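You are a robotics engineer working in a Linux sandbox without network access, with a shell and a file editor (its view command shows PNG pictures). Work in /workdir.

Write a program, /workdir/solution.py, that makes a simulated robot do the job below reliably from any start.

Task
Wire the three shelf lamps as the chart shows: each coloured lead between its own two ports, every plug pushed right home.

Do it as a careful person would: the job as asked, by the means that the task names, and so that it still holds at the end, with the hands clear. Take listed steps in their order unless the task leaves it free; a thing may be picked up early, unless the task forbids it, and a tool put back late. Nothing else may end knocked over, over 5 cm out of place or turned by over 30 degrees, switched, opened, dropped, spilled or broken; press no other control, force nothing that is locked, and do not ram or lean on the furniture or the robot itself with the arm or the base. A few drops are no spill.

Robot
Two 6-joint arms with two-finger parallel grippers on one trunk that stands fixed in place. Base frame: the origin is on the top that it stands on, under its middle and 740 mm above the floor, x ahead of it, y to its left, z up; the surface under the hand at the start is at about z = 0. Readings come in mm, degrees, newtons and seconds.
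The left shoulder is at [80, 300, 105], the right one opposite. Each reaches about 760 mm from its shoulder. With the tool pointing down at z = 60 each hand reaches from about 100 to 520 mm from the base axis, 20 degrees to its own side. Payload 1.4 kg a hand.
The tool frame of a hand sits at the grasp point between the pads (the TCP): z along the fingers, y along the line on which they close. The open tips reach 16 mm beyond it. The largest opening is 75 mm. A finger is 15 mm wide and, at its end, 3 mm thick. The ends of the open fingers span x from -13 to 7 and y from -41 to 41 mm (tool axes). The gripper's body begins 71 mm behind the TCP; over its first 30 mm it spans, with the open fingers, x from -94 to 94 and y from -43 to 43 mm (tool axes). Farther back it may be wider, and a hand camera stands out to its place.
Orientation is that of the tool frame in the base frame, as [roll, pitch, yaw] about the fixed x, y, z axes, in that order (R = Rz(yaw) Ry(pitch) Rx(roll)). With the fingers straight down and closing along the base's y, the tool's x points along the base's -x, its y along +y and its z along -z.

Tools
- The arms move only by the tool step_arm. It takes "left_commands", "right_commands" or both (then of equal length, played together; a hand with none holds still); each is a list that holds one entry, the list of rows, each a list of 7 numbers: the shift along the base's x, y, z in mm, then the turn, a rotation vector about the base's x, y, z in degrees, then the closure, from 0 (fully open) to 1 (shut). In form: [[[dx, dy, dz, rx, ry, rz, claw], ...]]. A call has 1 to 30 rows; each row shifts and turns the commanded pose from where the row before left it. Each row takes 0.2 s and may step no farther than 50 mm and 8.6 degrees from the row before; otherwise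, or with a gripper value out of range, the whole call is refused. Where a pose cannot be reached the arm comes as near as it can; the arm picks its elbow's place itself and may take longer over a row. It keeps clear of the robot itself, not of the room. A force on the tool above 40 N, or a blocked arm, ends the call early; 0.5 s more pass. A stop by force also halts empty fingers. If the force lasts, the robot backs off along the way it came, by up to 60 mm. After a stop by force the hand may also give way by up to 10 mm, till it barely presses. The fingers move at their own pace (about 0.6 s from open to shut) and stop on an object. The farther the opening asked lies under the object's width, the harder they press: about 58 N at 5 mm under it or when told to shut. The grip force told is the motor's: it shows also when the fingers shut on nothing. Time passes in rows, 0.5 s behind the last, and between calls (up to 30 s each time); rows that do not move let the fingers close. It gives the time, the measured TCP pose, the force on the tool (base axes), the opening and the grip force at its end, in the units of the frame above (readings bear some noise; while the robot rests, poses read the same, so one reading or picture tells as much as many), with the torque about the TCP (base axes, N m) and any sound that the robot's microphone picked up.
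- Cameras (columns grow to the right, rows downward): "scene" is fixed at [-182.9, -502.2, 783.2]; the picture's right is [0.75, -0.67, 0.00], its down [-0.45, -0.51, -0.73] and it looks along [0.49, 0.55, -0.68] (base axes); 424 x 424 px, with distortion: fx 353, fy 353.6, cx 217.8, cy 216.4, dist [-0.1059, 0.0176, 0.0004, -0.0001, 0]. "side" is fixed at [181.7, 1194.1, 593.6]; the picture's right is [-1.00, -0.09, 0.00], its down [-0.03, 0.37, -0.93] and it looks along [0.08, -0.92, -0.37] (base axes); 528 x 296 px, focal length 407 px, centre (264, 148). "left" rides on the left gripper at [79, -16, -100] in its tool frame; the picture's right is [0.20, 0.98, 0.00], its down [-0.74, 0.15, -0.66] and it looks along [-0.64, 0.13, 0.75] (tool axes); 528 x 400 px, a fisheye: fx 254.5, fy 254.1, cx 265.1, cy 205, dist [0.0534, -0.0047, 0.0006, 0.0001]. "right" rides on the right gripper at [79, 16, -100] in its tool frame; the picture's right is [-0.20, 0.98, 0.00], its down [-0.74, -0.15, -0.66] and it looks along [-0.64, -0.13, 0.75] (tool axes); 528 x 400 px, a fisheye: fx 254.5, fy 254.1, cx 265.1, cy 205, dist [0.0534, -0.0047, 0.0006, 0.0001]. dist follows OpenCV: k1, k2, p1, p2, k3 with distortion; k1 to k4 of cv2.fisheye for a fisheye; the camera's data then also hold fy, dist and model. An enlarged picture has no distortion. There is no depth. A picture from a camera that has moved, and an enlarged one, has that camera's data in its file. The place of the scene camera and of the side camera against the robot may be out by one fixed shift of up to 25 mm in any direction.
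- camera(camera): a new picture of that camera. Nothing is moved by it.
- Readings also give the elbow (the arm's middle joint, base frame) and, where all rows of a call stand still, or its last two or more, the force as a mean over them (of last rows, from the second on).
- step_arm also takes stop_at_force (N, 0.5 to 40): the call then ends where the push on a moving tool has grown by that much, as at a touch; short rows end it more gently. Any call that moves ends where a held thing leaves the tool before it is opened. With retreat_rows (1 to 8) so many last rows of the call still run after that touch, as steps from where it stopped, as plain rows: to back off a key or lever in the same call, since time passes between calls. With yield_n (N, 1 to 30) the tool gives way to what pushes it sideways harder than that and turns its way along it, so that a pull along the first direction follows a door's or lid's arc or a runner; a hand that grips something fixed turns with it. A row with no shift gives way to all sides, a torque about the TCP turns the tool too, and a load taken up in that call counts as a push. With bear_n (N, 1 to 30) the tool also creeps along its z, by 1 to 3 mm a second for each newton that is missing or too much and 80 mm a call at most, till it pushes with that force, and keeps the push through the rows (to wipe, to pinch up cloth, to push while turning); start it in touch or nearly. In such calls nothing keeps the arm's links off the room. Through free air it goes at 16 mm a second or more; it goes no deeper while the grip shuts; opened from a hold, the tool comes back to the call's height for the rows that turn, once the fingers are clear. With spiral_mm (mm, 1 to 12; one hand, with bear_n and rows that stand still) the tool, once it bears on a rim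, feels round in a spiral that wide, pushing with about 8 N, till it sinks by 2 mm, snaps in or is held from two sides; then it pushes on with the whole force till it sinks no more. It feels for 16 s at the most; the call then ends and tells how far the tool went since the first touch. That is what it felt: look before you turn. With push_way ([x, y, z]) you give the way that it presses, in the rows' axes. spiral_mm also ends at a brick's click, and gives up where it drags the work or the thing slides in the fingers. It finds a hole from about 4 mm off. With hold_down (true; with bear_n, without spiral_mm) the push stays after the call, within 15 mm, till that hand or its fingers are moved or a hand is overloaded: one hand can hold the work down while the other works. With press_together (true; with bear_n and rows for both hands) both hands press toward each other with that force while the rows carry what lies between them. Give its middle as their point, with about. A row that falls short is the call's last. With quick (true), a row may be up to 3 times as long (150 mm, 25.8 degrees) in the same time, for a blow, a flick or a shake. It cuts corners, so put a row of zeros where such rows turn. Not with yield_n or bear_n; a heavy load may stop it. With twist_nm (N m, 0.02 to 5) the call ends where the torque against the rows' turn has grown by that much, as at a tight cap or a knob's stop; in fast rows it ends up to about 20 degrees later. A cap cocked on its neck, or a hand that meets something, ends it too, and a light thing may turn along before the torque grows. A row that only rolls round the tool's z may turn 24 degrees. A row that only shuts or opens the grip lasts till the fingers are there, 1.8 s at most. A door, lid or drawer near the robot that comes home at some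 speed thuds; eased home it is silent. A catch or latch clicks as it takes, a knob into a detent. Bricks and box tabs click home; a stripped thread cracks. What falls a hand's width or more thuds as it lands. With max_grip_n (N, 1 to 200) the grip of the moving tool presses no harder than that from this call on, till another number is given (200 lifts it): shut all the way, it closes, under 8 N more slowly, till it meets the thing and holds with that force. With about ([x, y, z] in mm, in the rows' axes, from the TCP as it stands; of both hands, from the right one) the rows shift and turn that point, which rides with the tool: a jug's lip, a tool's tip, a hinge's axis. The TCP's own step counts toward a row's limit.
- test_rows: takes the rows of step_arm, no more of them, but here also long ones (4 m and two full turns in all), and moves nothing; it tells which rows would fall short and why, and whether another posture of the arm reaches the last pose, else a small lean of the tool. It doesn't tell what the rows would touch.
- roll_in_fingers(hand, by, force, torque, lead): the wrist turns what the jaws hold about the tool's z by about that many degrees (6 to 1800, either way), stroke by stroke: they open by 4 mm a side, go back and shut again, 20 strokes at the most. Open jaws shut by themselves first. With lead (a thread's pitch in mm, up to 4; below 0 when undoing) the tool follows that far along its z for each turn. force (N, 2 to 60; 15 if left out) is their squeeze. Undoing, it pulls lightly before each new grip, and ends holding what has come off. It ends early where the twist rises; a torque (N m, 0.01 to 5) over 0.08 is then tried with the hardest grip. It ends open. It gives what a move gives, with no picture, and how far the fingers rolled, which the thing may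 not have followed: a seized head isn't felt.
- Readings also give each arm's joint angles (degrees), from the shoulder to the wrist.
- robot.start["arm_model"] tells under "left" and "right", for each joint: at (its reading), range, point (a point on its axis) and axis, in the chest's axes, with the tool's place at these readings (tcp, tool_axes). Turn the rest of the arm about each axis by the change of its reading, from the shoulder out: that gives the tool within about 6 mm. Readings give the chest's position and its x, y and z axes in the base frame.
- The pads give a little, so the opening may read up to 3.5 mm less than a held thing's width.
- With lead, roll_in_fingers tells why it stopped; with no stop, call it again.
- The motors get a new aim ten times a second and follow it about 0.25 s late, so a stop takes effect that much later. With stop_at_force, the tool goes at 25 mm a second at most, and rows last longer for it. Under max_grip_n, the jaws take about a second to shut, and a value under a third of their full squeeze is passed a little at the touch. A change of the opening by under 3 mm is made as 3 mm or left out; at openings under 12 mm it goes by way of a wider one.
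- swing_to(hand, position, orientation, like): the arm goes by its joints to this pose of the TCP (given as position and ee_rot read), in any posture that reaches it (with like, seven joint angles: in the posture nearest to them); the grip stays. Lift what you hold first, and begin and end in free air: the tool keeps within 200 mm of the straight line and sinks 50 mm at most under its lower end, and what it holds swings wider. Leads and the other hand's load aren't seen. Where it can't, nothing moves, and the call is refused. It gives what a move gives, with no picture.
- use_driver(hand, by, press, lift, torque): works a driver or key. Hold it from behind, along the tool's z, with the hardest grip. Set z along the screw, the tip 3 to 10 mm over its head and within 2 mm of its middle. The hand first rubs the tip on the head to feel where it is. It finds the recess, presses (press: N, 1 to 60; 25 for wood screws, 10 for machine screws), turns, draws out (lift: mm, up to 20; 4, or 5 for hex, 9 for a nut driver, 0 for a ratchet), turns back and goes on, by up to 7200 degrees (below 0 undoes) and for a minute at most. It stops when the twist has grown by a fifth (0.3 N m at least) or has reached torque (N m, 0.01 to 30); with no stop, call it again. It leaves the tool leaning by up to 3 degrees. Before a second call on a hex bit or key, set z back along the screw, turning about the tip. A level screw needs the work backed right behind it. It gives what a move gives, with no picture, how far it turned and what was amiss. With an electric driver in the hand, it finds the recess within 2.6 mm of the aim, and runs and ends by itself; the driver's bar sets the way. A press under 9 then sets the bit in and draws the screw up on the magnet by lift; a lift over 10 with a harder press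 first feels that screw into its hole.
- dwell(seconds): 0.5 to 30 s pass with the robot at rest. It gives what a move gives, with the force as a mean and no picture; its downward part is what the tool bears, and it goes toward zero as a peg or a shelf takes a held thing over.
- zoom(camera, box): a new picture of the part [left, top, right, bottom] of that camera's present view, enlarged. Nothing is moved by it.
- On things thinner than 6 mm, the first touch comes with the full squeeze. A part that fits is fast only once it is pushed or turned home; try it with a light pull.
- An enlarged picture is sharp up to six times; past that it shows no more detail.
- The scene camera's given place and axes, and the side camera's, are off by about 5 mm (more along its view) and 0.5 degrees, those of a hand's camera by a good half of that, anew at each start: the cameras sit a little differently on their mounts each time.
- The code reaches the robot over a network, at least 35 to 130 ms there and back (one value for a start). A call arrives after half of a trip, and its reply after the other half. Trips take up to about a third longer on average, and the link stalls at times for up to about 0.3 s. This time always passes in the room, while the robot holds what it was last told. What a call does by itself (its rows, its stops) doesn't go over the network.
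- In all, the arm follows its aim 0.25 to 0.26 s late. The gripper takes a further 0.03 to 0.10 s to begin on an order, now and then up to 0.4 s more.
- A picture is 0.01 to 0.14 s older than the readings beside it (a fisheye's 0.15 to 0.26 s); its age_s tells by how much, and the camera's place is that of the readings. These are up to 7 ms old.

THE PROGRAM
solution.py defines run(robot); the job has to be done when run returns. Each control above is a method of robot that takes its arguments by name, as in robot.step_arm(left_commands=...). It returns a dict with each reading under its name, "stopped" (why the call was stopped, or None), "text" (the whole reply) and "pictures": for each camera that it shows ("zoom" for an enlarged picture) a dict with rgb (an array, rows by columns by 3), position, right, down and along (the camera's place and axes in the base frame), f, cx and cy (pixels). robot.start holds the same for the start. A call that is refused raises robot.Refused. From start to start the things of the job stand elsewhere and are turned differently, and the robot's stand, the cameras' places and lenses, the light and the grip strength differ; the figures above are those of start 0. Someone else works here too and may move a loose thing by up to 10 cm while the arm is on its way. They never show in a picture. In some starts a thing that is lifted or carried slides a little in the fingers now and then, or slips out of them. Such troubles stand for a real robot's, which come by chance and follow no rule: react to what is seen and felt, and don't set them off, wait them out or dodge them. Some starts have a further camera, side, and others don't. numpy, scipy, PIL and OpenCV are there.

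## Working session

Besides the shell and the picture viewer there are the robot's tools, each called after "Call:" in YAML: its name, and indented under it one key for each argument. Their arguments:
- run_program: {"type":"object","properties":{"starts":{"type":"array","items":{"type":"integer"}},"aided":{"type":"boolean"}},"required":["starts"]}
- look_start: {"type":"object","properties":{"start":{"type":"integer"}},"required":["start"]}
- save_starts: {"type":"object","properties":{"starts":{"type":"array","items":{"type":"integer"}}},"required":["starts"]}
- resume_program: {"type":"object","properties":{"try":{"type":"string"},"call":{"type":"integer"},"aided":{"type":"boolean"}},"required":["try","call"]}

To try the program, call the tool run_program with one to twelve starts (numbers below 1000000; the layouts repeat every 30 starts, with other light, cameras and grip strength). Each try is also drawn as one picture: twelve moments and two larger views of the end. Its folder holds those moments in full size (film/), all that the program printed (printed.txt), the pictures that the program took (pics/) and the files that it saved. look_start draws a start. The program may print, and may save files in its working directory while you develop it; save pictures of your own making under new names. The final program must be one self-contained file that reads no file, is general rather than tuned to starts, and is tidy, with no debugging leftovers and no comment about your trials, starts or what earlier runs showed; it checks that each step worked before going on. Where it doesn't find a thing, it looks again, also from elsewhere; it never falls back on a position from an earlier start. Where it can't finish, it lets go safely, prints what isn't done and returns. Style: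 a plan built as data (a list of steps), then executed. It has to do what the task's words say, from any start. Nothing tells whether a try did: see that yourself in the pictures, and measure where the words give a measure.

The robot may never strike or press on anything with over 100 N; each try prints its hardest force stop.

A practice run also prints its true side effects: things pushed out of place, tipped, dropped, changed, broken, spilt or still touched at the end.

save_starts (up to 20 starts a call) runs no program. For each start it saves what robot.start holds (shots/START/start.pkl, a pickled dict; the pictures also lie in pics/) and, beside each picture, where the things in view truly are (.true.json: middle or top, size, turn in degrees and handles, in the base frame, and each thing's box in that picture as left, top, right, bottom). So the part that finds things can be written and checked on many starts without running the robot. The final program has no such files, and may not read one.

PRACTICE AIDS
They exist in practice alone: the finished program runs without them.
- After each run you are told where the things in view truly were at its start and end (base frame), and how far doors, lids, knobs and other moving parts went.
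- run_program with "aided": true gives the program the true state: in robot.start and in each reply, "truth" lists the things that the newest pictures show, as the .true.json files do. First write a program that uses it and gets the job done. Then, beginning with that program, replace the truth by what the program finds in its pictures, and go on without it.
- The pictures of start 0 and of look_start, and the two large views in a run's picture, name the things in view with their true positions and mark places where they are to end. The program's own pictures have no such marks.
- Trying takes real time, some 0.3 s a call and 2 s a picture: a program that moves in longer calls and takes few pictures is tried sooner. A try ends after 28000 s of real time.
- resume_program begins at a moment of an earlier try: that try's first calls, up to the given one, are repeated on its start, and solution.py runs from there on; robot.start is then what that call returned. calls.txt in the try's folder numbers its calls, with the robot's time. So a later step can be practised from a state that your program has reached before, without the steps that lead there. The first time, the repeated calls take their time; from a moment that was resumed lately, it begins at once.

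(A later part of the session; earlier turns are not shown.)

```bash
cd /workdir && cat src/h_job.py
```

```text
# ---------------------------------------------------------------- ways to take a plug

LEANS = (35, 41, 28, 47, 22)        # forward leans of the tool with which a plug can be put in
OPEN = 28.0
HOME = (0.3, 0.45, 0.6)             # how far a plug may seem to stand out in the mean of 1, 2, 3 pictures
PUSH, ROCKING_PUSH = (11, 14, 17, 20, 22, 24), (8, 15, 20, 22, *[25] * 14)       # forces, row by row
# The pads take a plug `along` behind its front face, with their ends `tips` over the table.
# With a `side` they come down so far beside it, and rake it there from under the cables.
Pinch = namedtuple("Pinch", "along gap tips side", defaults=[2.5, 0])
# `swivel` is the hand's heading against the plug's; a `direct` grasp can put the plug into its port.
Grasp = namedtuple("Grasp", "arm pinch lean swivel direct", defaults=[0, False])
PINCHES = [Pinch(along, gap) for along in (16, 19, 13, 22, 10, 7) for gap in (OPEN, 20)]
RAKES = [Pinch(along, 18, side=sign * side) for along in (16, 20, 12) for side in range(8, 21, 4) for sign in (1, -1)]


def free_pinches(low, high):
    """The pinches that keep the fingers best off the cables around a plug, and the cost of the first."""
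    x, y, costs = AROUND[..., 0], AROUND[..., 1], {}
    for pinch in PINCHES + RAKES:
        fingers = (np.abs(x + pinch.along + 1) < 9) & (np.abs(y - pinch.side) < pinch.gap / 2 + 4)
        effort = abs(pinch.along - 16) / 3 + 1.5 * (pinch.gap < OPEN) + 9 * bool(pinch.side) + abs(pinch.side) / 4
        costs[pinch] = effort + 0.5 * (low & fingers).sum() + 0.25 * (high & fingers).sum()
    least = min(costs.values())
    note("  pinch", min(costs, key=costs.get), round(least, 1), round(min(costs[p] for p in PINCHES), 1))  #dbg
    return [pinch for pinch in sorted(costs, key=costs.get)[:6] if costs[pinch] < least + 6], least


def widest(pinch):
    return max(pinch.gap, 2 * abs(pinch.side) + 20)


def grasp_pose(frame, grasp):
    """The tool's pose that has the ends of its pads on a plug that lies in this frame."""
    tool = leaning((0, 0, 0), grasp.swivel, grasp.lean)
    corners = carry(tool, FINGER_OUTLINE[1:3])
    lowest = corners[corners[:, 2].argmin()]
    touch = lowest + turn(Z * grasp.swivel) @ X * np.sign(grasp.lean) * 2 if grasp.lean else corners.mean(0)
    return frame @ shifted(tool, [-grasp.pinch.along - touch[0], -touch[1], grasp.pinch.tips - AXIS_Z - lowest[2]])


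# ---------------------------------------------------------------- the job

class Job:
    def __init__(self, robot):
        self.robot = robot
        self.arms = [Arm(robot, side) for side in ("left", "right")]
        self.active = None
        self.table = {}             # the table's tint in each camera
        self.wiring = {}            # port: the colour that the chart asks for
        self.seated = set()         # ports that have their plug
        self.checked = set()        # ports whose plug was seen to be home since a lead was last touched
        self.sightings = []         # loose plugs
        self.last_seen = {}         # colour: where a loose plug was before it went out of sight
        self.carried = None         # the colour in the hand
        self.missed = []            # places where the fingers found no cable
        self.laid = []              # (port, arm, place) of the plugs that were laid aside
        self.failures, self.pressed = Counter(), Counter()

    def ends(self, colour):
        """The two ports of a lead, the left one first."""
        return [port for port in PORTS if self.wiring[port] == colour]

    def open_ends(self, colour):
        return [port for port in self.ends(colour) if port not in self.seated]

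    def anchors(self, colour):
        return [port_place(port) for port in self.ends(colour) if port in self.seated]

    def tied(self):
        return {self.wiring[port] for port in self.seated}

    # ---- moving about

    def go(self, arm, goal, gap=None, height=75):
        """Take an arm to a pose. Only one arm is out at a time."""
        if self.active not in (None, arm):
            self.park()
        self.active, arm.bias = arm, np.clip(arm.bias, -0.6, 0.6)
        try:
            arm.follow(route(arm, goal, self.seated, height), gap)
        except Short:
            arm.follow(route(arm, goal, self.seated, height), gap)

    def park(self):
        arm = self.active
        if arm is not None:
            self.go(arm, arm.own_side((265, 330, 125), 0, 8), height=110)
        self.active = None

    def clear_at(self, arm, tool, gap, shifts, but=()):
        """Whether an arm can stand at a pose with each of these shifts, clear of the seated plugs but these."""
        return all(stance(arm, shifted(tool, by), gap, self.seated.difference(but)) is not None for by in shifts)

    def hover(self, arm, tool, gap):
        """Bring the fingers over a grasp, and take a picture from there."""
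        above = shifted(tool, Z * 25)
        self.go(arm, above, gap, 85)
        if np.linalg.norm(arm.tool()[:3, 3] - above[:3, 3]) > 7:
            arm.settle(above, 4)
        self.observe(arm)

    def descend(self, arm, tool):
        if (arm.tool() - tool)[2, 3] > 19:
            arm.move(shifted(tool, Z * 18), 8)
        arm.move(shifted(tool, Z * 3), 6)
        with suppress(Short):
            arm.settle(tool)
        note("  down", arm.tool()[:3, 3] - tool[:3, 3])  #dbg
        if np.abs(arm.tool()[:3, 3] - tool[:3, 3]).max() > 6:
            raise Trouble("the fingers did not get down to the lead")

    def let_go(self, arm):
        arm.held = self.carried = None
        arm.grip(OPEN - 4)
        tool = arm.tool()
        arm.move(shifted(tool, [-6 if tool[0, 3] > -60 else 0, 0, 40]), 15)

    def nearest_arms(self, *places):
        def stretch(arm):
            shoulder = carry(arm.base(), arm.chain.points[0])
            return max(distance(place, shoulder) for place in places) - 80 * (arm is self.active)
        return sorted(self.arms, key=stretch)

    def best_in_reach(self, choices, gap):
        """Go to the cheapest of these (cost, arm, pose) that can be reached. Gives the arm, or None."""
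        for _, arm, tool in sorted(choices, key=lambda choice: choice[0]):
            if stance(arm, tool, gap, self.seated, 10, 6) is not None:
                self.go(arm, tool, gap, 100)
                return arm
        return None

    # ---- seeing

    def masked(self, view):
        """Leave the seated plugs out of a picture."""
        for port in self.seated:
            ends = port_place(port) - X * np.array([[3], [BODY + 6]])
            if ((ends - view.frame[:3, 3]) @ view.frame[:3, 2] > 20).all():
                a, b = np.clip(view.project(ends), -3000, 3000).astype(int).tolist()
                cv2.line(view.hidden, a, b, 1, max(1, int(15 * view.scale(ends).max())))
        return view

    def observe(self, arm, spread=(4, 4, 4, 1, 1, 1), reaches=(8, 5, 3, 2)):
        """Take a picture, and put the arm's idea of its own place right by the board in it."""
        view = self.masked(arm.look())
        fix = fit_board(view, view.frame, [port for port in PORTS if port not in self.seated], reaches, spread)
        view.fixed = fix is not None and fix.share > 0.5
        note("  fix", fix and twist_of(inverse(view.frame) @ fix.frame), fix and round(fix.share, 2), fix and len(fix.ports))  #dbg
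        if view.fixed:
            arm.learn(fix, arm.joints)
            view.frame = arm.tool() @ arm.mount
        keep(view, "w", arm)  #dbg
        return view

    def close_up(self, arm, place, width):
        view = arm.zoom(place, width)
        view.maps = colour_maps(view, self.table[arm.side])
        return view

    def scan(self, arm, spot=None, colour=None):
        """Note the loose plugs in a new picture from above. Gives the picture.

        If plugs of this colour are missing from it, they are looked for in an enlarged one of the spot.
        """
        view = self.observe(arm)
        self.table[arm.side] = table_tint(view)
        view.maps = colour_maps(view, self.table[arm.side])
        view.plugs = find_plugs(view, COLOURS)
        if colour and sum(plug.colour == colour for plug in view.plugs) < len(self.open_ends(colour)):
            close = self.masked(self.close_up(arm, spot, 240))
            keep(close, "c", arm, colour=colour, table=self.table[arm.side])  #dbg
            view.plugs += [plug for plug in find_plugs(close, [colour])
                           if all(distance(plug.middle, other.middle) > 12 for other in view.plugs)]
        for old in list(self.sightings):
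            around = carry(old.frame, [(20, 0, 0), (-55, 0, 0), (-13, 20, 0), (-13, -20, 0)])
            if any(plug.colour == old.colour and distance(plug.middle, old.middle) < 30 for plug in view.plugs):
                self.sightings.remove(old)
            elif view.shows(view.project(around)).all() and view.scale(old.middle) > 0.9:
                self.sightings.remove(old)
                self.last_seen[old.colour] = old.middle
        self.sightings = view.plugs + self.sightings
        note("  seen", *[f"{p.colour[:3]}{p.frame[:2, 3]}{heading_of(p.frame):.0f}/{p.score:.2f}" for p in view.plugs])  #dbg
        return view

    def loose(self, colour):
        """The likeliest sightings of this colour, no more than there can be."""
        plugs = sorted((plug for plug in self.sightings if plug.colour == colour), key=lambda plug: plug.score < 0.75)
        return plugs[:len(self.open_ends(colour))]

    def look_down_on(self, spot, colour=None):
        """Bring a camera as steeply over a spot as it gets, and scan. Gives None if none gets there."""
        choices = []
        for rank, arm in enumerate(self.nearest_arms(spot)):
            out = spot - carry(arm.base(), arm.chain.points[0])
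            for heading, (lean, beyond) in product((0, np.degrees(np.arctan2(out[1], out[0]))), (
                    (-14, 5), (-7, 15), (0, 28), (0, 55), (0, 90), (8, 100), (18, 150))):
                tool = leaning((0, 0, 100), heading, lean)
                place = spot - turn(Z * heading) @ X * beyond - (tool @ arm.mount)[:3, 3]
                tool = shifted(tool, [min(place[0], -35), place[1], 0])
                choices.append((distance((tool @ arm.mount)[:3, 3], spot) + 40 * rank + 0.3 * abs(heading), arm, tool))
        arm = self.best_in_reach(choices, 60)
        return arm and self.scan(arm, spot, colour)

    # ---- first steps

    def find_board(self, arm):
        """Learn where the board stands and how the camera sits on the hand."""
        for place in (None, (350, 260, 130), (350, 130, 130), (330, 380, 150)):
            if place is not None:
                self.go(arm, arm.own_side(place, 0, 10), 75)
            view, joints = arm.look(4), arm.joints
            fix = search_board(view)
            note(arm.side, "board", fix and fix.frame[:3, 3], fix and round(fix.share, 2))  #dbg
            if fix is not None and fix.share > 0.6:
                arm.stand = shifted(arm.stand, (fix.frame - view.frame)[:3, 3] * [1, 1, 0])
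                break
        else:
            raise Trouble(f"the {arm.side} camera does not find the board")
        fits = []
        for place in ((250, 300, 125), (250, 200, 140), (280, 400, 140)):
            self.go(arm, arm.own_side(place, 0, 0), 75)
            picture = self.robot.camera(camera=arm.side)["pictures"][arm.side]
            fits.append(fit_mount(View(picture), camera_mount(arm.side)))
            note(arm.side, "mount", twist_of(inverse(camera_mount(arm.side)) @ fits[-1][0]), fits[-1][1])  #dbg
            if fits[-1][1] > 0.7:
                break
        arm.mount = max(fits, key=lambda fit: fit[1])[0]
        arm.learn(fix, joints)

    def survey(self, arm):
        """Learn the arm's own errors from views of the board, and look for the plugs on its side."""
        fixed = 0
        for place, heading, lean in (((320, 240, 90), -20, 30), ((330, 110, 70), 25, 35),
                                     ((330, 200, 100), 0, 20), ((320, 300, 80), 0, 35)):
            if fixed < 2:
                self.go(arm, arm.own_side(place, heading, lean), 60)
                fixed += self.observe(arm, (8, 8, 8, 2, 2, 2), (14, 10, 6, 4, 3, 2)).fixed
        if fixed < 2:
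            raise Trouble(f"the {arm.side} camera has lost the board")
        for place in ((270, 60, 125), (270, 310, 125)):
            self.go(arm, arm.own_side(place, 0, 3))
            self.scan(arm)
        note(arm.side, "errors", arm.errors)  #dbg

    def read_chart(self):
        readings = Counter()
        for place, heading, lean in (((360, 125, 190), -20, 80), ((370, 60, 180), -20, 85), ((380, 180, 190), -35, 85)):
            for arm in sorted(self.arms, key=lambda arm: arm is not self.active):
                self.go(arm, arm.own_side(place, heading, lean), 75)
                view = arm.zoom(CHART_FOOT + 150 * CHART_UP, 620)
                keep(view, "z", arm)  #dbg
                readings += chart_readings(view)
                note("  chart", [(" ".join(c[:3] for c in k), n) for k, n in readings.most_common(2)])  #dbg
                for colours, count in readings.most_common(1):
                    if count >= 15 and count > 0.8 * readings.total():
                        self.wiring = dict(zip(PORTS, colours))
                        return
        raise Trouble("the chart could not be read")

    # ---- in which order

    def clash(self, first, later):
        """What speaks against wiring the first of these leads while the later one still lies loose.

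        Its plugs should not lie among the other's cables, and its hoop should not come to lie on the
        other's plugs, nor round them, least of all if the two leads belong far apart.
        """
        ours, theirs = ([PORTS[port] for port in self.ends(colour)] for colour in (first, later))
        apart = ramp(max(ours[1] - theirs[0], theirs[1] - ours[0]), 30, 120)
        depths = np.array([hoop_depth(self.ends(first), plug.middle) for plug in self.loose(later)])
        stiff = np.array([bell(plug.middle[0], 70) for plug in self.loose(later)])
        cost = (bell(depths, 25) * (1.5 + 3 * stiff)).sum() + (0, 1 + 6 * apart, 0.3 + 3 * apart)[(depths > 0).sum()]
        for plug, other in product(self.loose(first), self.loose(later)):
            back, side, _ = carry(inverse(other.frame), plug.middle)
            cost += 1.5 * (-230 < back < 0) * bell(side, 18)
        setbacks = [sum(self.failures[port] for port in self.ends(colour)) for colour in (first, later)]
        return cost + 1.5 * max(0, setbacks[0] - setbacks[1]) + 3 * (later in self.tied())

    def open_ports(self):
        """The ports that still want a plug, lead by lead. The plug that is ahead on a lead's way goes first."""
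        wanted = [port for port in PORTS if port not in self.seated]
        colours = list(dict.fromkeys(self.wiring[port] for port in wanted))
        clashes = {pair: self.clash(*pair) for pair in permutations(colours, 2)}
< truncated lines 286-466 >
... * up), OPEN, self.seated, 6) is not None for up in (0, 70)):
                yield frame, tool

    def lay_aside(self, grasp, port):
        """Lay the held plug where it can be taken straight to its port, even if its cable swings it round."""
        arm, colour, here = grasp.arm, self.carried, grasp.arm.tool() @ grasp.arm.held
        choices = []
        for frame, tool in self.resting_places(grasp._replace(swivel=180 * round(grasp.swivel / 180)), port):
            trail = (frame - here)[:3, 3] + 100 * here[:3, 0]
            swing = np.clip(wrapped(np.degrees(np.arctan2(trail[1], trail[0])) - heading_of(frame)), -50, 50)
            postures = (frame @ pose(axes=turn(Z * angle)) for angle in (0, swing))
            direct = [any(way.direct for way in islice(self.grasps(there, PINCHES[:1], port), 1)) for there in postures]
            choices.append((sum(direct), frame, tool))
            if all(direct) or len(choices) > 60:
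                break
        if not choices:
            raise Trouble(f"there is no place for the {colour} plug")
        _, frame, tool = max(choices, key=lambda choice: choice[0])
        note("  lay", frame[:2, 3], round(heading_of(frame)), _, len(choices))  #dbg
        self.laid.append((port, arm, middle_of(frame)))
        self.go(arm, shifted(tool, Z * 20), height=85)
        arm.move(shifted(tool, Z * 2), 5)
        self.let_go(arm)
        self.sightings.insert(0, Plug(colour, frame, 1))

    def drag(self, colour, spot, tail=None):
        """Pull a plug that can't be taken out into the open by its own cable. Gives whether there was a way."""
        for behind in (50, 110, 0):
            view = self.look_down_on(spot - behind * X)
            for frame, shift in pulls(view, colour, spot, tail, self.tied())[:80] if view else ():
                place = frame[:3, 3]
                if any(distance(place, old) < 20 for old in self.missed[-4:]) or any(
                        tugs_at(end, place, shift, spot) for end in self.anchors(colour)):
                    continue
                for arm, lean, swivel in product(self.nearest_arms(place), (0, 20), (0, 180)):
                    tool = grasp_pose(frame, Grasp(arm, Pinch(0, 20, 0.5), lean, swivel))
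                    if self.clear_at(arm, tool, OPEN, (0 * Z, 70 * Z, shift, shift + 70 * Z)):
                        note("  drag", place[:2], round(heading_of(frame)), shift)  #dbg
                        self.pull_cable(arm, tool, shift)
                        self.last_seen[colour] = spot + shift
                        return True
        return False

    def pull_cable(self, arm, tool, shift):
        self.hover(arm, tool, 20)
        self.descend(arm, tool)
        arm.grip(0)
        note("  shut", arm.opening)  #dbg
        if arm.opening < 0.5:
            self.missed.append(tool[:3, 3])
            raise Trouble("the fingers missed the cable")
        with suppress(Stopped):
            arm.move(shifted(tool, shift + Z * 4), 5, stop_at_force=20)
        self.let_go(arm)

    # ---- putting it in

    def line_up(self, arm, port, offset):
        """Run the plug's tip up to the hole until it gets there in line. Gives the joints and their lead."""
        goal = seated_frame(port, -BARREL - 3) @ pose(offset) @ inverse(arm.held)
        end, start = (arm.joints_for(shifted(goal, -back * X), arm.joints) for back in (0, 12))
        if end is None or start is None:
            raise Trouble(f"the {arm.side} arm can't reach {port}")
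        way = np.where(end >= start, 1.0, -1.0)
        start = end - way * np.maximum(np.abs(end - start), 0.7)
        lead = 0.8 * way * FRICTION
        for run_up in range(6):
            arm.play([start + lead - 1.6 * way * FRICTION] * 3 + list(np.linspace(start, end, 7) + lead))
            miss = carry(arm.tool() @ arm.held, X * BARREL) - port_place(port) - offset
            note("  line", miss)  #dbg
            if np.hypot(*miss[1:]) < 0.8 + 0.15 * run_up and abs(miss[0] + 3) < 2.5:
                break
            lead += (0.75 if run_up == 0 else 0.5) * np.clip(end - arm.joints, -2, 2)
        if np.hypot(*miss[1:]) > 2.8:
            raise Trouble(f"something holds the hand back from {port}")
        return end, lead

    def press(self, arm, home, lead, forces, rock=0):
        """Press the held plug in with these forces, rocking it by so many degrees, and ease off.

        Gives whether it snapped.
        """
        slopes, text = arm.chain.slopes(home, carry(arm.held, X * BARREL / 2))[1], ""
        tilts = [turn(X * 45 * k) @ Y * rock * (1 < k < len(forces) - 1) for k in range(len(forces))]
        try:
            text += arm.play([home + lead + arm.strain(home, X * force)
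                              + np.linalg.solve(slopes, np.r_[0, 0, 0, tilt @ arm.base()[:3, :3]])
                              for force, tilt in zip(forces, tilts)])
            arm.play([home + arm.strain(home, X * force) for force in (18, 12, 6, 2, 0)])
        except Stopped as stop:
            text += stop.text
        note("  pressed", (arm.tool() @ arm.held)[:3, 3], "snap" in text, rock, max(forces))  #dbg
        return "snap" in text

    def push_in(self, arm, port, offset):
        """One try at the hole. Gives whether the plug snapped home."""
        end, lead = self.line_up(arm, port, offset)
        home = arm.joints_for(seated_frame(port, -2) @ pose(offset) @ inverse(arm.held), end)
        if home is None:
            raise Trouble(f"the {arm.side} arm can't reach {port}")
        snapped = "snap" in arm.play(list(np.linspace(end, home, 8)[1:] + lead) + [
            home + lead / 2 + arm.strain(home, X * force) for force in np.linspace(1, 8, 6)])
        miss = (arm.tool() @ arm.held)[:3, 3] - port_place(port)
        note("  touch", miss)  #dbg
        if not snapped and np.abs(miss[1:]).max() > 5:
            return False
        snapped |= self.press(arm, home, lead / 2, PUSH)
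        return snapped or (arm.tool() @ arm.held)[0, 3] > -6.5 and self.press(arm, home, lead / 2, ROCKING_PUSH, 5)

    def insert(self, arm, port):
        """Carry the held plug to its port, close along the board where the hoops are low, and put it in.

        Gives False if it has come to sit in the fingers so that it has to be taken anew.
        """
        tool = arm.tool()
        ahead = shifted(tool, [max(0, -80 - tool[0, 3]), 0, 90 - tool[2, 3]])
        if any(hoop_depth(self.ends(other), tool[:3, 3]) > -30 for other in self.tied() - {self.carried}):
            if stance(arm, ahead, OPEN, self.seated, 10) is not None:
                self.go(arm, ahead, height=90)
        front = seated_frame(port, -BARREL - 14)
        self.go(arm, front @ inverse(arm.held), height=90)
        for tries, offset in enumerate((0 * Z, 0 * Z, 2 * Z)):
            arm.bias = np.zeros(6)
            arm.move(front @ inverse(arm.held), 6)
            self.observe(arm)
            unsure = not self.measure_hold(arm).fitted
            if unsure and tries > 1 or not self.fits(arm, arm.held, port, 1):
                return False
            if self.push_in(arm, port, offset):
                self.seated.add(port)
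                self.let_go(arm)
                return True
        raise Trouble(f"the {self.carried} plug did not go into {port}")

    def connect(self, port):
        """Put a plug of the chart's colour into this port. After a failure, it is first pulled into the open."""
        colour, setbacks, dragged = self.wiring[port], self.failures[port] % 3, False
        self.checked.clear()
        for _ in range(5):
            try:
                plug, cables = self.locate(port)
            except Hidden:
                if self.drag(colour, self.last_seen.get(colour, port_place(port) - 60 * X)):
                    continue
                break
            pinches, cost = free_pinches(*cables)
            grasp = next(self.grasps(plug.frame, pinches, port), None)
            note("  grasp", grasp and (grasp.arm.side, grasp[1:]))  #dbg
            buried = cost > 30 or pinches[0].side != 0 and plug.frame[0, 3] > -60
            wanted, setbacks = setbacks + (cost > 10) + (buried and not dragged) > 1, 0
            if (grasp is None or wanted) and self.drag(colour, plug.middle, plug.frame):
                dragged = True
                continue
            if grasp is None:
                break
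            arm, tool = grasp.arm, grasp_pose(plug.frame @ pose(Y * grasp.pinch.side), grasp)
            aside = next((shift for shift in ways_out(plug.frame, cables, grasp.pinch.side)
                          if self.clear_at(arm, tool, grasp.pinch.gap, (shift, shift + 70 * Z))), 0 * Z)
            self.take(plug, grasp)
            self.lift_clear(arm, aside, anyway=self.failures[port] > 1)
            if grasp.direct and self.fits(arm, arm.held, port) and self.insert(arm, port):
                return
            self.lay_aside(grasp, port)
        for other in self.seated.intersection(self.ends(colour)) if self.failures[port] % 3 == 2 else ():
            self.unplug(other)
        raise Trouble(f"no {colour} plug could be taken")

    # ---- checking

    def overlook(self, port, used, aslant):
        """Bring a camera high over a port, in line with the face of its box and away from the places used."""
        def serves(camera):
            across, down, along = carry(inverse(camera), [port_place(port), port_place(port) - 40 * X]).T
            ahead, aside, up = camera[:3, 3] - port_place(port)
            in_sight = (-0.7 * along < down) & (down < -0.22 * along) & (np.abs(across) < 0.5 * along)
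            return in_sight.all() and abs(ahead) < 8 and 0.6 * aslant <= abs(aside) / up < 1.2

        arm, choices = self.active, []
        if arm and not used and arm.tool()[2, 3] > 100 and serves(arm.tool() @ arm.mount):
            return arm
        for arm, height, swing, sign, lean, back in product(self.arms, (300, 260, 220, 185), (90, 105, 120, 150, 60),
                                                            (1, -1), (-35, -20, 0, 20), (0, 60, 120, 180)):
            tool = leaning((0, 0, 0), sign * swing, lean)
            tool = shifted(tool, [0, PORTS[port] - sign * back, height] - (tool @ arm.mount)[:3, 3])
            if serves(tool @ arm.mount):
                stale = any(np.linalg.norm((tool @ arm.mount)[:3, 3] - place) < 50 for place in used)
                choices.append((swing - height + back / 3 - 50 * (arm is self.active) + 500 * stale, arm, tool))
        arm = self.best_in_reach(choices, 20)
        if arm is None:
            raise Trouble(f"no camera gets over {port}")
        self.observe(arm)
        return arm

    def sights(self, port, count, aslant=False):
        """The plug at a port, as it is found in pictures from so many places."""
        used = []
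        for _ in range(count):
            arm = self.overlook(port, used, aslant)
            view = self.close_up(arm, port_place(port) - 15 * X, 75)
            used.append(view.frame[:3, 3])
            keep(view, "s", arm, port=port, colour=self.wiring[port], table=self.table[arm.side])  #dbg
            plug = find_in_port(view, port, self.wiring[port])
            note("  check", port, aslant, plug and (round(-plug.frame[0, 3], 2), round(carry(plug.frame, -X * BODY)[1] - PORTS[port], 1), round(plug.score, 2)), view.frame[:3, 3] - port_place(port), true_depth(port))  #dbg
            if plug is not None:
                yield plug

    def hangs(self, port):
        """Whether a plug droops from its port, which shows only from aslant."""
        return all(abs(carry(plug.frame, -X * BODY)[1] - PORTS[port]) > 4.5 for plug in self.sights(port, 2, True))

    def check(self, port):
        """See that the plug is in this port and right home. Press it if it stands out, take it out if it droops."""
        colour, plugs, home = self.wiring[port], [], False
        for limit, plug in zip(HOME, self.sights(port, len(HOME))):
            plugs.append(plug)
            out = -np.mean([seen.frame[0, 3] for seen in plugs])
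            if home := out < limit + 0.4 * self.pressed[port]:
                break
        if not plugs:
            self.seated.discard(port)
            self.last_seen[colour] = port_place(port) - 80 * X
            raise Trouble(f"the {colour} plug has come out of {port}")
        doubtful = not home or plugs[-1].score < 0.8 or any(arm.heard_pop for arm in self.arms)
        if doubtful and self.hangs(port):
            self.unplug(port)
            raise Trouble(f"the {colour} plug hung loose in {port}")
        if home:
            self.checked.add(port)
        else:
            self.pressed[port] += 1
            self.press_again(port, out)

    def pinch_in_port(self, port, out, pinch):
        """Take hold of the plug that stands so far out of this port. Gives the grasp."""
        frame = seated_frame(port, -out)
        for arm, lean in product(self.nearest_arms(frame[:3, 3]), LEANS):
            grasp = Grasp(arm, pinch, lean)
            tool = grasp_pose(frame, grasp)
            if self.clear_at(arm, tool, pinch.gap, (X * out, Z * 45), [port]):
                self.checked.clear()
                self.hover(arm, tool, pinch.gap)
                self.pinch_plug(grasp, frame, self.wiring[port])
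                return grasp
        raise Trouble(f"no hand gets to the plug in {port}")

    def press_again(self, port, out):
        arm = self.pinch_in_port(port, out, Pinch(17, 24)).arm
        home = arm.joints_for(shifted(arm.tool(), X * max(0, out - 2)), arm.joints)
        self.press(arm, arm.joints if home is None else home, 0, (2, 5, 8, 11, 14, 17, 20, 23, 26, 28, 29))
        self.let_go(arm)

    def unplug(self, port):
        """Draw a plug out of its port, with the fingers low enough for one that droops, and lay it down."""
        grasp = self.pinch_in_port(port, 0, Pinch(19, 26, -8))
        self.seated.discard(port)
        self.carried = self.wiring[port]
        grasp.arm.move(shifted(grasp.arm.tool(), -X * 30), 2.5)
        self.lay_aside(grasp._replace(pinch=PINCHES[0]), port)

    # ---- after trouble

    def recover(self):
        """Lay down what is carried, and lift the hand clear."""
        arm = self.active
        if arm is None:
            return
        try:
            if self.carried is not None:
                plug = arm.tool() @ arm.held
                self.last_seen[self.carried] = middle_of(plug)
                if arm.opening > 3 and plug[2, 3] > AXIS_Z + 8:
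                    back = X * min(0, -90 - plug[0, 3])
                    arm.move(shifted(arm.tool(), back), 10)
                    self.last_seen[self.carried] += back
                    arm.move(shifted(arm.tool(), Z * max(AXIS_Z + 5 - plug[2, 3], 22 - arm.tool()[2, 3])), 8)
        except Trouble as trouble:
            print(trouble)
        try:
            if arm.tool()[2, 3] < 70 or arm.gap < 10:
                self.let_go(arm)
        except Trouble as trouble:
            print(trouble)
```

```bash
cd /workdir && sed -n 284,470p src/h_job.py; cat src/i_plan.py
```

```text
        colours = list(dict.fromkeys(self.wiring[port] for port in wanted))
        clashes = {pair: self.clash(*pair) for pair in permutations(colours, 2)}
        best = min(permutations(colours), key=lambda order: sum(clashes[pair] for pair in combinations(order, 2)))
        ports = []
        for colour in best:
            ends = self.open_ends(colour)
            leftward = sum(PORTS[port] - plug.middle[1] for port, plug in product(ends, self.loose(colour))) > 0
            ports += ends if leftward else ends[::-1]
        return ports

    # ---- taking a plug

    def inspect(self, plug):
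        """Look at a plug from close above. Gives it as it lies now and the cables around it, or None."""
        view = self.look_down_on(plug.middle, plug.colour)
        if view is None:
            return None
        near = [other for other in view.plugs
                if other.colour == plug.colour and distance(other.middle, plug.middle) < 30]
        plug = min(near, key=lambda other: distance(other.middle, plug.middle), default=plug)
        self.sightings = [other for other in self.sightings if other is not plug]
        close = self.close_up(self.active, carry(plug.frame, -X * 22), 140)
        frame, score = refind_plug(close, plug.frame, plug.colour)
        cables = cables_around(close, frame, plug.colour, self.tied())
        keep(close, "t", self.active, plug=frame, guess=plug.frame, colour=plug.colour, cables=cables, tied=self.tied(), table=self.table[self.active.side])  #dbg
        note("  top", frame[:2, 3], round(heading_of(frame)), round(score, 2), cables[0].sum(), cables[1].sum())  #dbg
        if score < 0.55:
            self.last_seen[plug.colour] = plug.middle
            return None
        self.sightings.insert(0, Plug(plug.colour, frame, score))
        return self.sightings[0], cables

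    def locate(self, port):
        """A loose plug for this port, freshly seen from close above, and the cables around it.

        The left plug is kept for the left port, so that the lead gets no loop.
        """
        colour, missed, found = self.wiring[port], [], None
        side = (1 if port == self.ends(colour)[0] else -1) * (1 if self.failures[port] % 4 < 3 else -1)
        grid = [np.array([x, y, 0.]) for x in (-120, -240) for y in range(-450, 451, 150)]
        for _ in range(len(grid) + 6):
            known = [plug for plug in self.loose(colour) if sum(distance(plug.middle, old) < 15 for old in missed) < 2]
            plug = max(known, key=lambda plug: side * plug.middle[1], default=None)
            if found and (plug is None or side * (plug.middle - found[0].middle)[1] < 20):
                return found
            if plug is not None:
                found = self.inspect(plug)
                missed.append(plug.middle)
            elif grid:
                grid.sort(key=lambda spot: distance(spot, self.last_seen.get(colour, port_place(port))))
                self.look_down_on(grid.pop(0), colour)
        raise Hidden(f"no loose {colour} plug was found")

    def fits(self, arm, held, port, room=2, margin=2, bend=0):
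        """Whether this arm, with its elbow bent so far, can put a plug that it holds like this into the port."""
        stances = (stance(arm, seated_frame(port, depth) @ inverse(held), OPEN, self.seated, room, margin)
                   for depth in (0, -30))
        return all(joints is not None and joints[2] > bend for joints in stances)

    def grasps(self, frame, pinches, port):
        """The ways to take a plug that lies like this, those that lead straight to the port first."""
        arms = self.nearest_arms(frame[:3, 3], port_place(port))
        bends = (90, 75, 45)[:2 + (self.failures[port] > 2)]
        direct = [(Grasp(arm, pinch, lean, 0, True), bend) for pinch in pinches[:4] for bend in bends
                  for leans in (LEANS[:3], LEANS[3:]) for arm in arms for lean in leans]
        others = [(Grasp(arm, pinch, lean, swivel), 0) for swivel in (0, 180, 25, -25, 205, 155) for pinch in pinches
                  for arm in arms for lean in (20, 0, 35, -20, -35) if swivel % 180 == 0 or pinch.gap == OPEN]
        uses = Counter(arm for other, arm, _ in self.laid if other == port)
        others.sort(key=lambda other: uses[other[0].arm] // 2)
        for grasp, bend in direct + others:
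            there = frame @ pose(Y * grasp.pinch.side)
            tool = grasp_pose(there, grasp)
            if self.clear_at(grasp.arm, tool, widest(grasp.pinch), (0 * Z, 70 * Z)) and (
                    not grasp.direct or self.fits(grasp.arm, inverse(tool) @ there, port, 4, 8, bend)):
                yield grasp

    def pinch_plug(self, grasp, frame, colour):
        """Bring the open fingers down round a plug, shut them, and note how it sits there."""
        arm, tool = grasp.arm, grasp_pose(frame, grasp)
        for _ in range(2):
            self.descend(arm, tool)
            view = arm.zoom(middle_of(frame), 55)
            closer, share = fit_near_plug(view, frame, colour, (1.5, 3, 1, 0.01, 2.5, 5))
            keep(view, "g", arm, plug=closer, guess=frame, colour=colour)  #dbg
            note("  between", twist_of(inverse(frame) @ closer), round(share, 2))  #dbg
            frame = closer if share > 0.5 else frame
            tool = grasp_pose(frame, grasp)
            slid = (arm.tool() - tool)[:3, 3] @ frame[:3, 0]
            tilted = turn_of(tool[:3, :3].T @ arm.tool()[:3, :3])[1]
            if abs(slid) < 3.5 and abs(tilted) < 7 or share < 0.7 or not self.clear_at(
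                    arm, tool, grasp.pinch.gap, [0 * Z], self.seated):
                break
        held = inverse(arm.tool()) @ frame
        along, across = unit(held[:3, 0] * [1, 0, 1]), np.sign(held[1, 1]) * Y
        arm.held = pose(held[:3, 3] * [1, 0, 1], np.column_stack([along, across, np.cross(along, across)]))
        arm.grip(0)
        note("  shut", arm.opening)  #dbg
        if not 9 < arm.opening < 12.8:
            raise Trouble(f"the fingers did not shut on the {colour} plug alone")

    def rake(self, grasp, frame):
        """Open the fingers over a plug's back to push the cables off it, and draw it between them to this frame."""
        arm, pinch = grasp.arm, grasp.pinch
        for tips, gap in ((15.5, widest(pinch)), (7.5, 14)):
            self.descend(arm, grasp_pose(frame, grasp._replace(pinch=pinch._replace(tips=tips))))
            arm.grip(gap)
            keep(arm.zoom(middle_of(frame), 90), "b", arm)  #dbg
        arm.grip(pinch.gap)

    def take(self, plug, grasp):
        arm, frame, beside = grasp.arm, plug.frame, pose(Y * grasp.pinch.side)
        self.hover(arm, grasp_pose(frame @ beside, grasp), 0 if grasp.pinch.side else grasp.pinch.gap)
        view = self.close_up(arm, middle_of(frame), 70)
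        seen, score = refind_plug(view, frame, plug.colour)
        keep(view, "v", arm, plug=seen, guess=frame, colour=plug.colour, table=self.table[arm.side])  #dbg
        note("  hover", twist_of(inverse(frame) @ seen), round(score, 2))  #dbg
        if score < (0.15 if grasp.pinch.side else 0.35):
            raise Trouble(f"the {plug.colour} plug is no longer there")
        frame = (blend(frame, seen, 0.7) if score > 0.6 else frame) @ beside
        if grasp.pinch.side:
            self.rake(grasp, frame)
        self.pinch_plug(grasp, frame, plug.colour)
        self.carried = plug.colour
        self.sightings = [old for old in self.sightings
                          if old.colour != plug.colour or distance(old.middle, plug.middle) > 25]

    def lift_clear(self, arm, aside, anyway):
        """Lift the held plug, first drawing it aside from under the cables that lie over it."""
        down, back = arm.tool(), -(arm.tool() @ arm.held)[:3, 0] * [1, 1, 0]
        for last, shift in enumerate((aside, aside + 25 * back)):
            if shift.any():
                note("  draw out", shift)  #dbg
                with suppress(Short):
                    arm.move(shifted(down, shift + Z * 3), 8)
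            low = shifted(down, (arm.tool() - down)[:3, 3] * [1, 1, 0] + Z * 3)
            arm.move(shifted(low, Z * 32), 12)
            view = self.masked(self.measure_hold(arm))
            if not cable_on_top(view, arm.tool() @ arm.held, self.carried, self.tied()) or anyway and last:
                return
            note("  cable on top")  #dbg
            with suppress(Short):
                arm.move(low, 10)
        raise Trouble(f"another cable lies over the {self.carried} plug")

    def measure_hold(self, arm):
        """Put right how the plug sits in the fingers, where it may have slid. Gives the picture."""
        if arm.opening < 8:
            raise Trouble(f"the {self.carried} plug slipped out")
        guess = arm.tool() @ arm.held
        view = self.close_up(arm, middle_of(guess), 55)
        for slide in (0, -6, 6):
            frame, share = fit_near_plug(view, guess @ pose(X * slide), self.carried, (2, 0.5, 2, 0.01, 3, 1.2))
            view.fitted = share > (0.7 if slide else 0.55)
            if view.fitted:
                arm.held = inverse(arm.tool()) @ frame
                break
        keep(view, "h", arm, plug=arm.tool() @ arm.held, guess=guess, colour=self.carried, table=self.table[arm.side])  #dbg
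        note("  hold", twist_of(inverse(guess) @ arm.tool() @ arm.held), round(share, 2), slide)  #dbg
        return view

    # ---- putting it down

    def resting_places(self, grasp, port):
        """Free spots that the hand can lay its plug on, the best first: the plug's frame and the tool's pose."""
        arm, colour, goal = grasp.arm, self.carried, port_place(port)
        here = (arm.tool() @ arm.held)[:3, 3]
        hoops = [self.ends(other) for other in self.tied() - {colour}]

        def cost(frame):
            middle = middle_of(frame)
            crowd = sum(bell(distance(middle, plug.middle), 35) for plug in self.sightings)
            crowd += sum(bell(distance(middle, place), 50) for other, _, place in self.laid if other == port)
            crowd += sum(bell(hoop_depth(ends, middle), 25) for ends in hoops)
            return 0.4 * distance(middle, goal) + 0.2 * distance(middle, here) + abs(heading_of(frame)) + 150 * crowd

        frames = [lying((x, y), heading) for x in (-100, -130, -165, -200) for y in np.arange(-300, 301, 30) + goal[1]
                  for heading in range(-150, 181, 30)
                  if all(distance(np.array([x, y]), end) < 290 for end in self.anchors(colour))]
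        for frame in sorted(frames, key=cost)[:500]:
            tool = shifted(grasp_pose(frame, grasp), Z * 2)
            joints = arm.joints_for(tool)
            if joints is not None and not arm.chain.cramped(joints) and all(
                    stance(arm, shifted(tool, Z * up), OPEN, self.seated, 6) is not None for up in (0, 70)):
                yield frame, tool

    def lay_aside(self, grasp, port):
        """Lay the held plug where it can be taken straight to its port, even if its cable swings it round."""


# ---------------------------------------------------------------- the plan

TRIES, TIME_LIMIT = 8, 4000
Step = namedtuple("Step", "name subject action arguments")


def preparation(job):
    steps = []
    for arm in job.arms:
        steps += [Step(f"find the board with the {arm.side} hand", arm.side, job.find_board, [arm]),
                  Step(f"look over the {arm.side} side", arm.side, job.survey, [arm])]
    return steps + [Step("read the chart", "chart", job.read_chart, [])]


def wiring_plan(job):
    """The steps that are left: plugs to put in, then a look at every plug that has not had one since."""
    ports = [port for port in job.open_ports() if job.failures[port] < TRIES]
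    steps = [Step(f"put a {job.wiring[port]} plug into {port}", port, job.connect, [port]) for port in ports]
    order = list(PORTS)[::1 if job.active is job.arms[0] else -1]
    return steps or [Step(f"check {port}", port, job.check, [port]) for port in order
                     if port in job.seated - job.checked and job.failures[port] < TRIES and job.pressed[port] < 4]


def execute(job, steps):
    """Carry out steps until one fails. Gives whether all of them worked."""
    for step in steps:
        note("==", step.name)  #dbg
        try:
            step.action(*step.arguments)
        except Exception as trouble:
            if not isinstance(trouble, Trouble): import traceback; note("EXC", traceback.format_exc())  #dbg
            note("!!", trouble)  #dbg
            print(f"Could not {step.name}: {trouble}.")
            job.failures[step.subject] += 1
            job.recover()
            return False
    return True


def run(robot):
    job = Job(robot)
    if all(any(execute(job, [step]) for _ in range(3)) for step in preparation(job)):
        while (steps := wiring_plan(job)) and max(arm.time for arm in job.arms) < TIME_LIMIT:
            note("plan", *[step.subject for step in steps])  #dbg
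            execute(job, steps)
    any(execute(job, [Step("take the hands away", "hands", job.park, [])]) for _ in range(3))
    left = [port for port in PORTS if port not in job.checked]
    print("Not done: " + ", ".join(left) + "." if left else "All ten plugs are in their ports and right home.")
```

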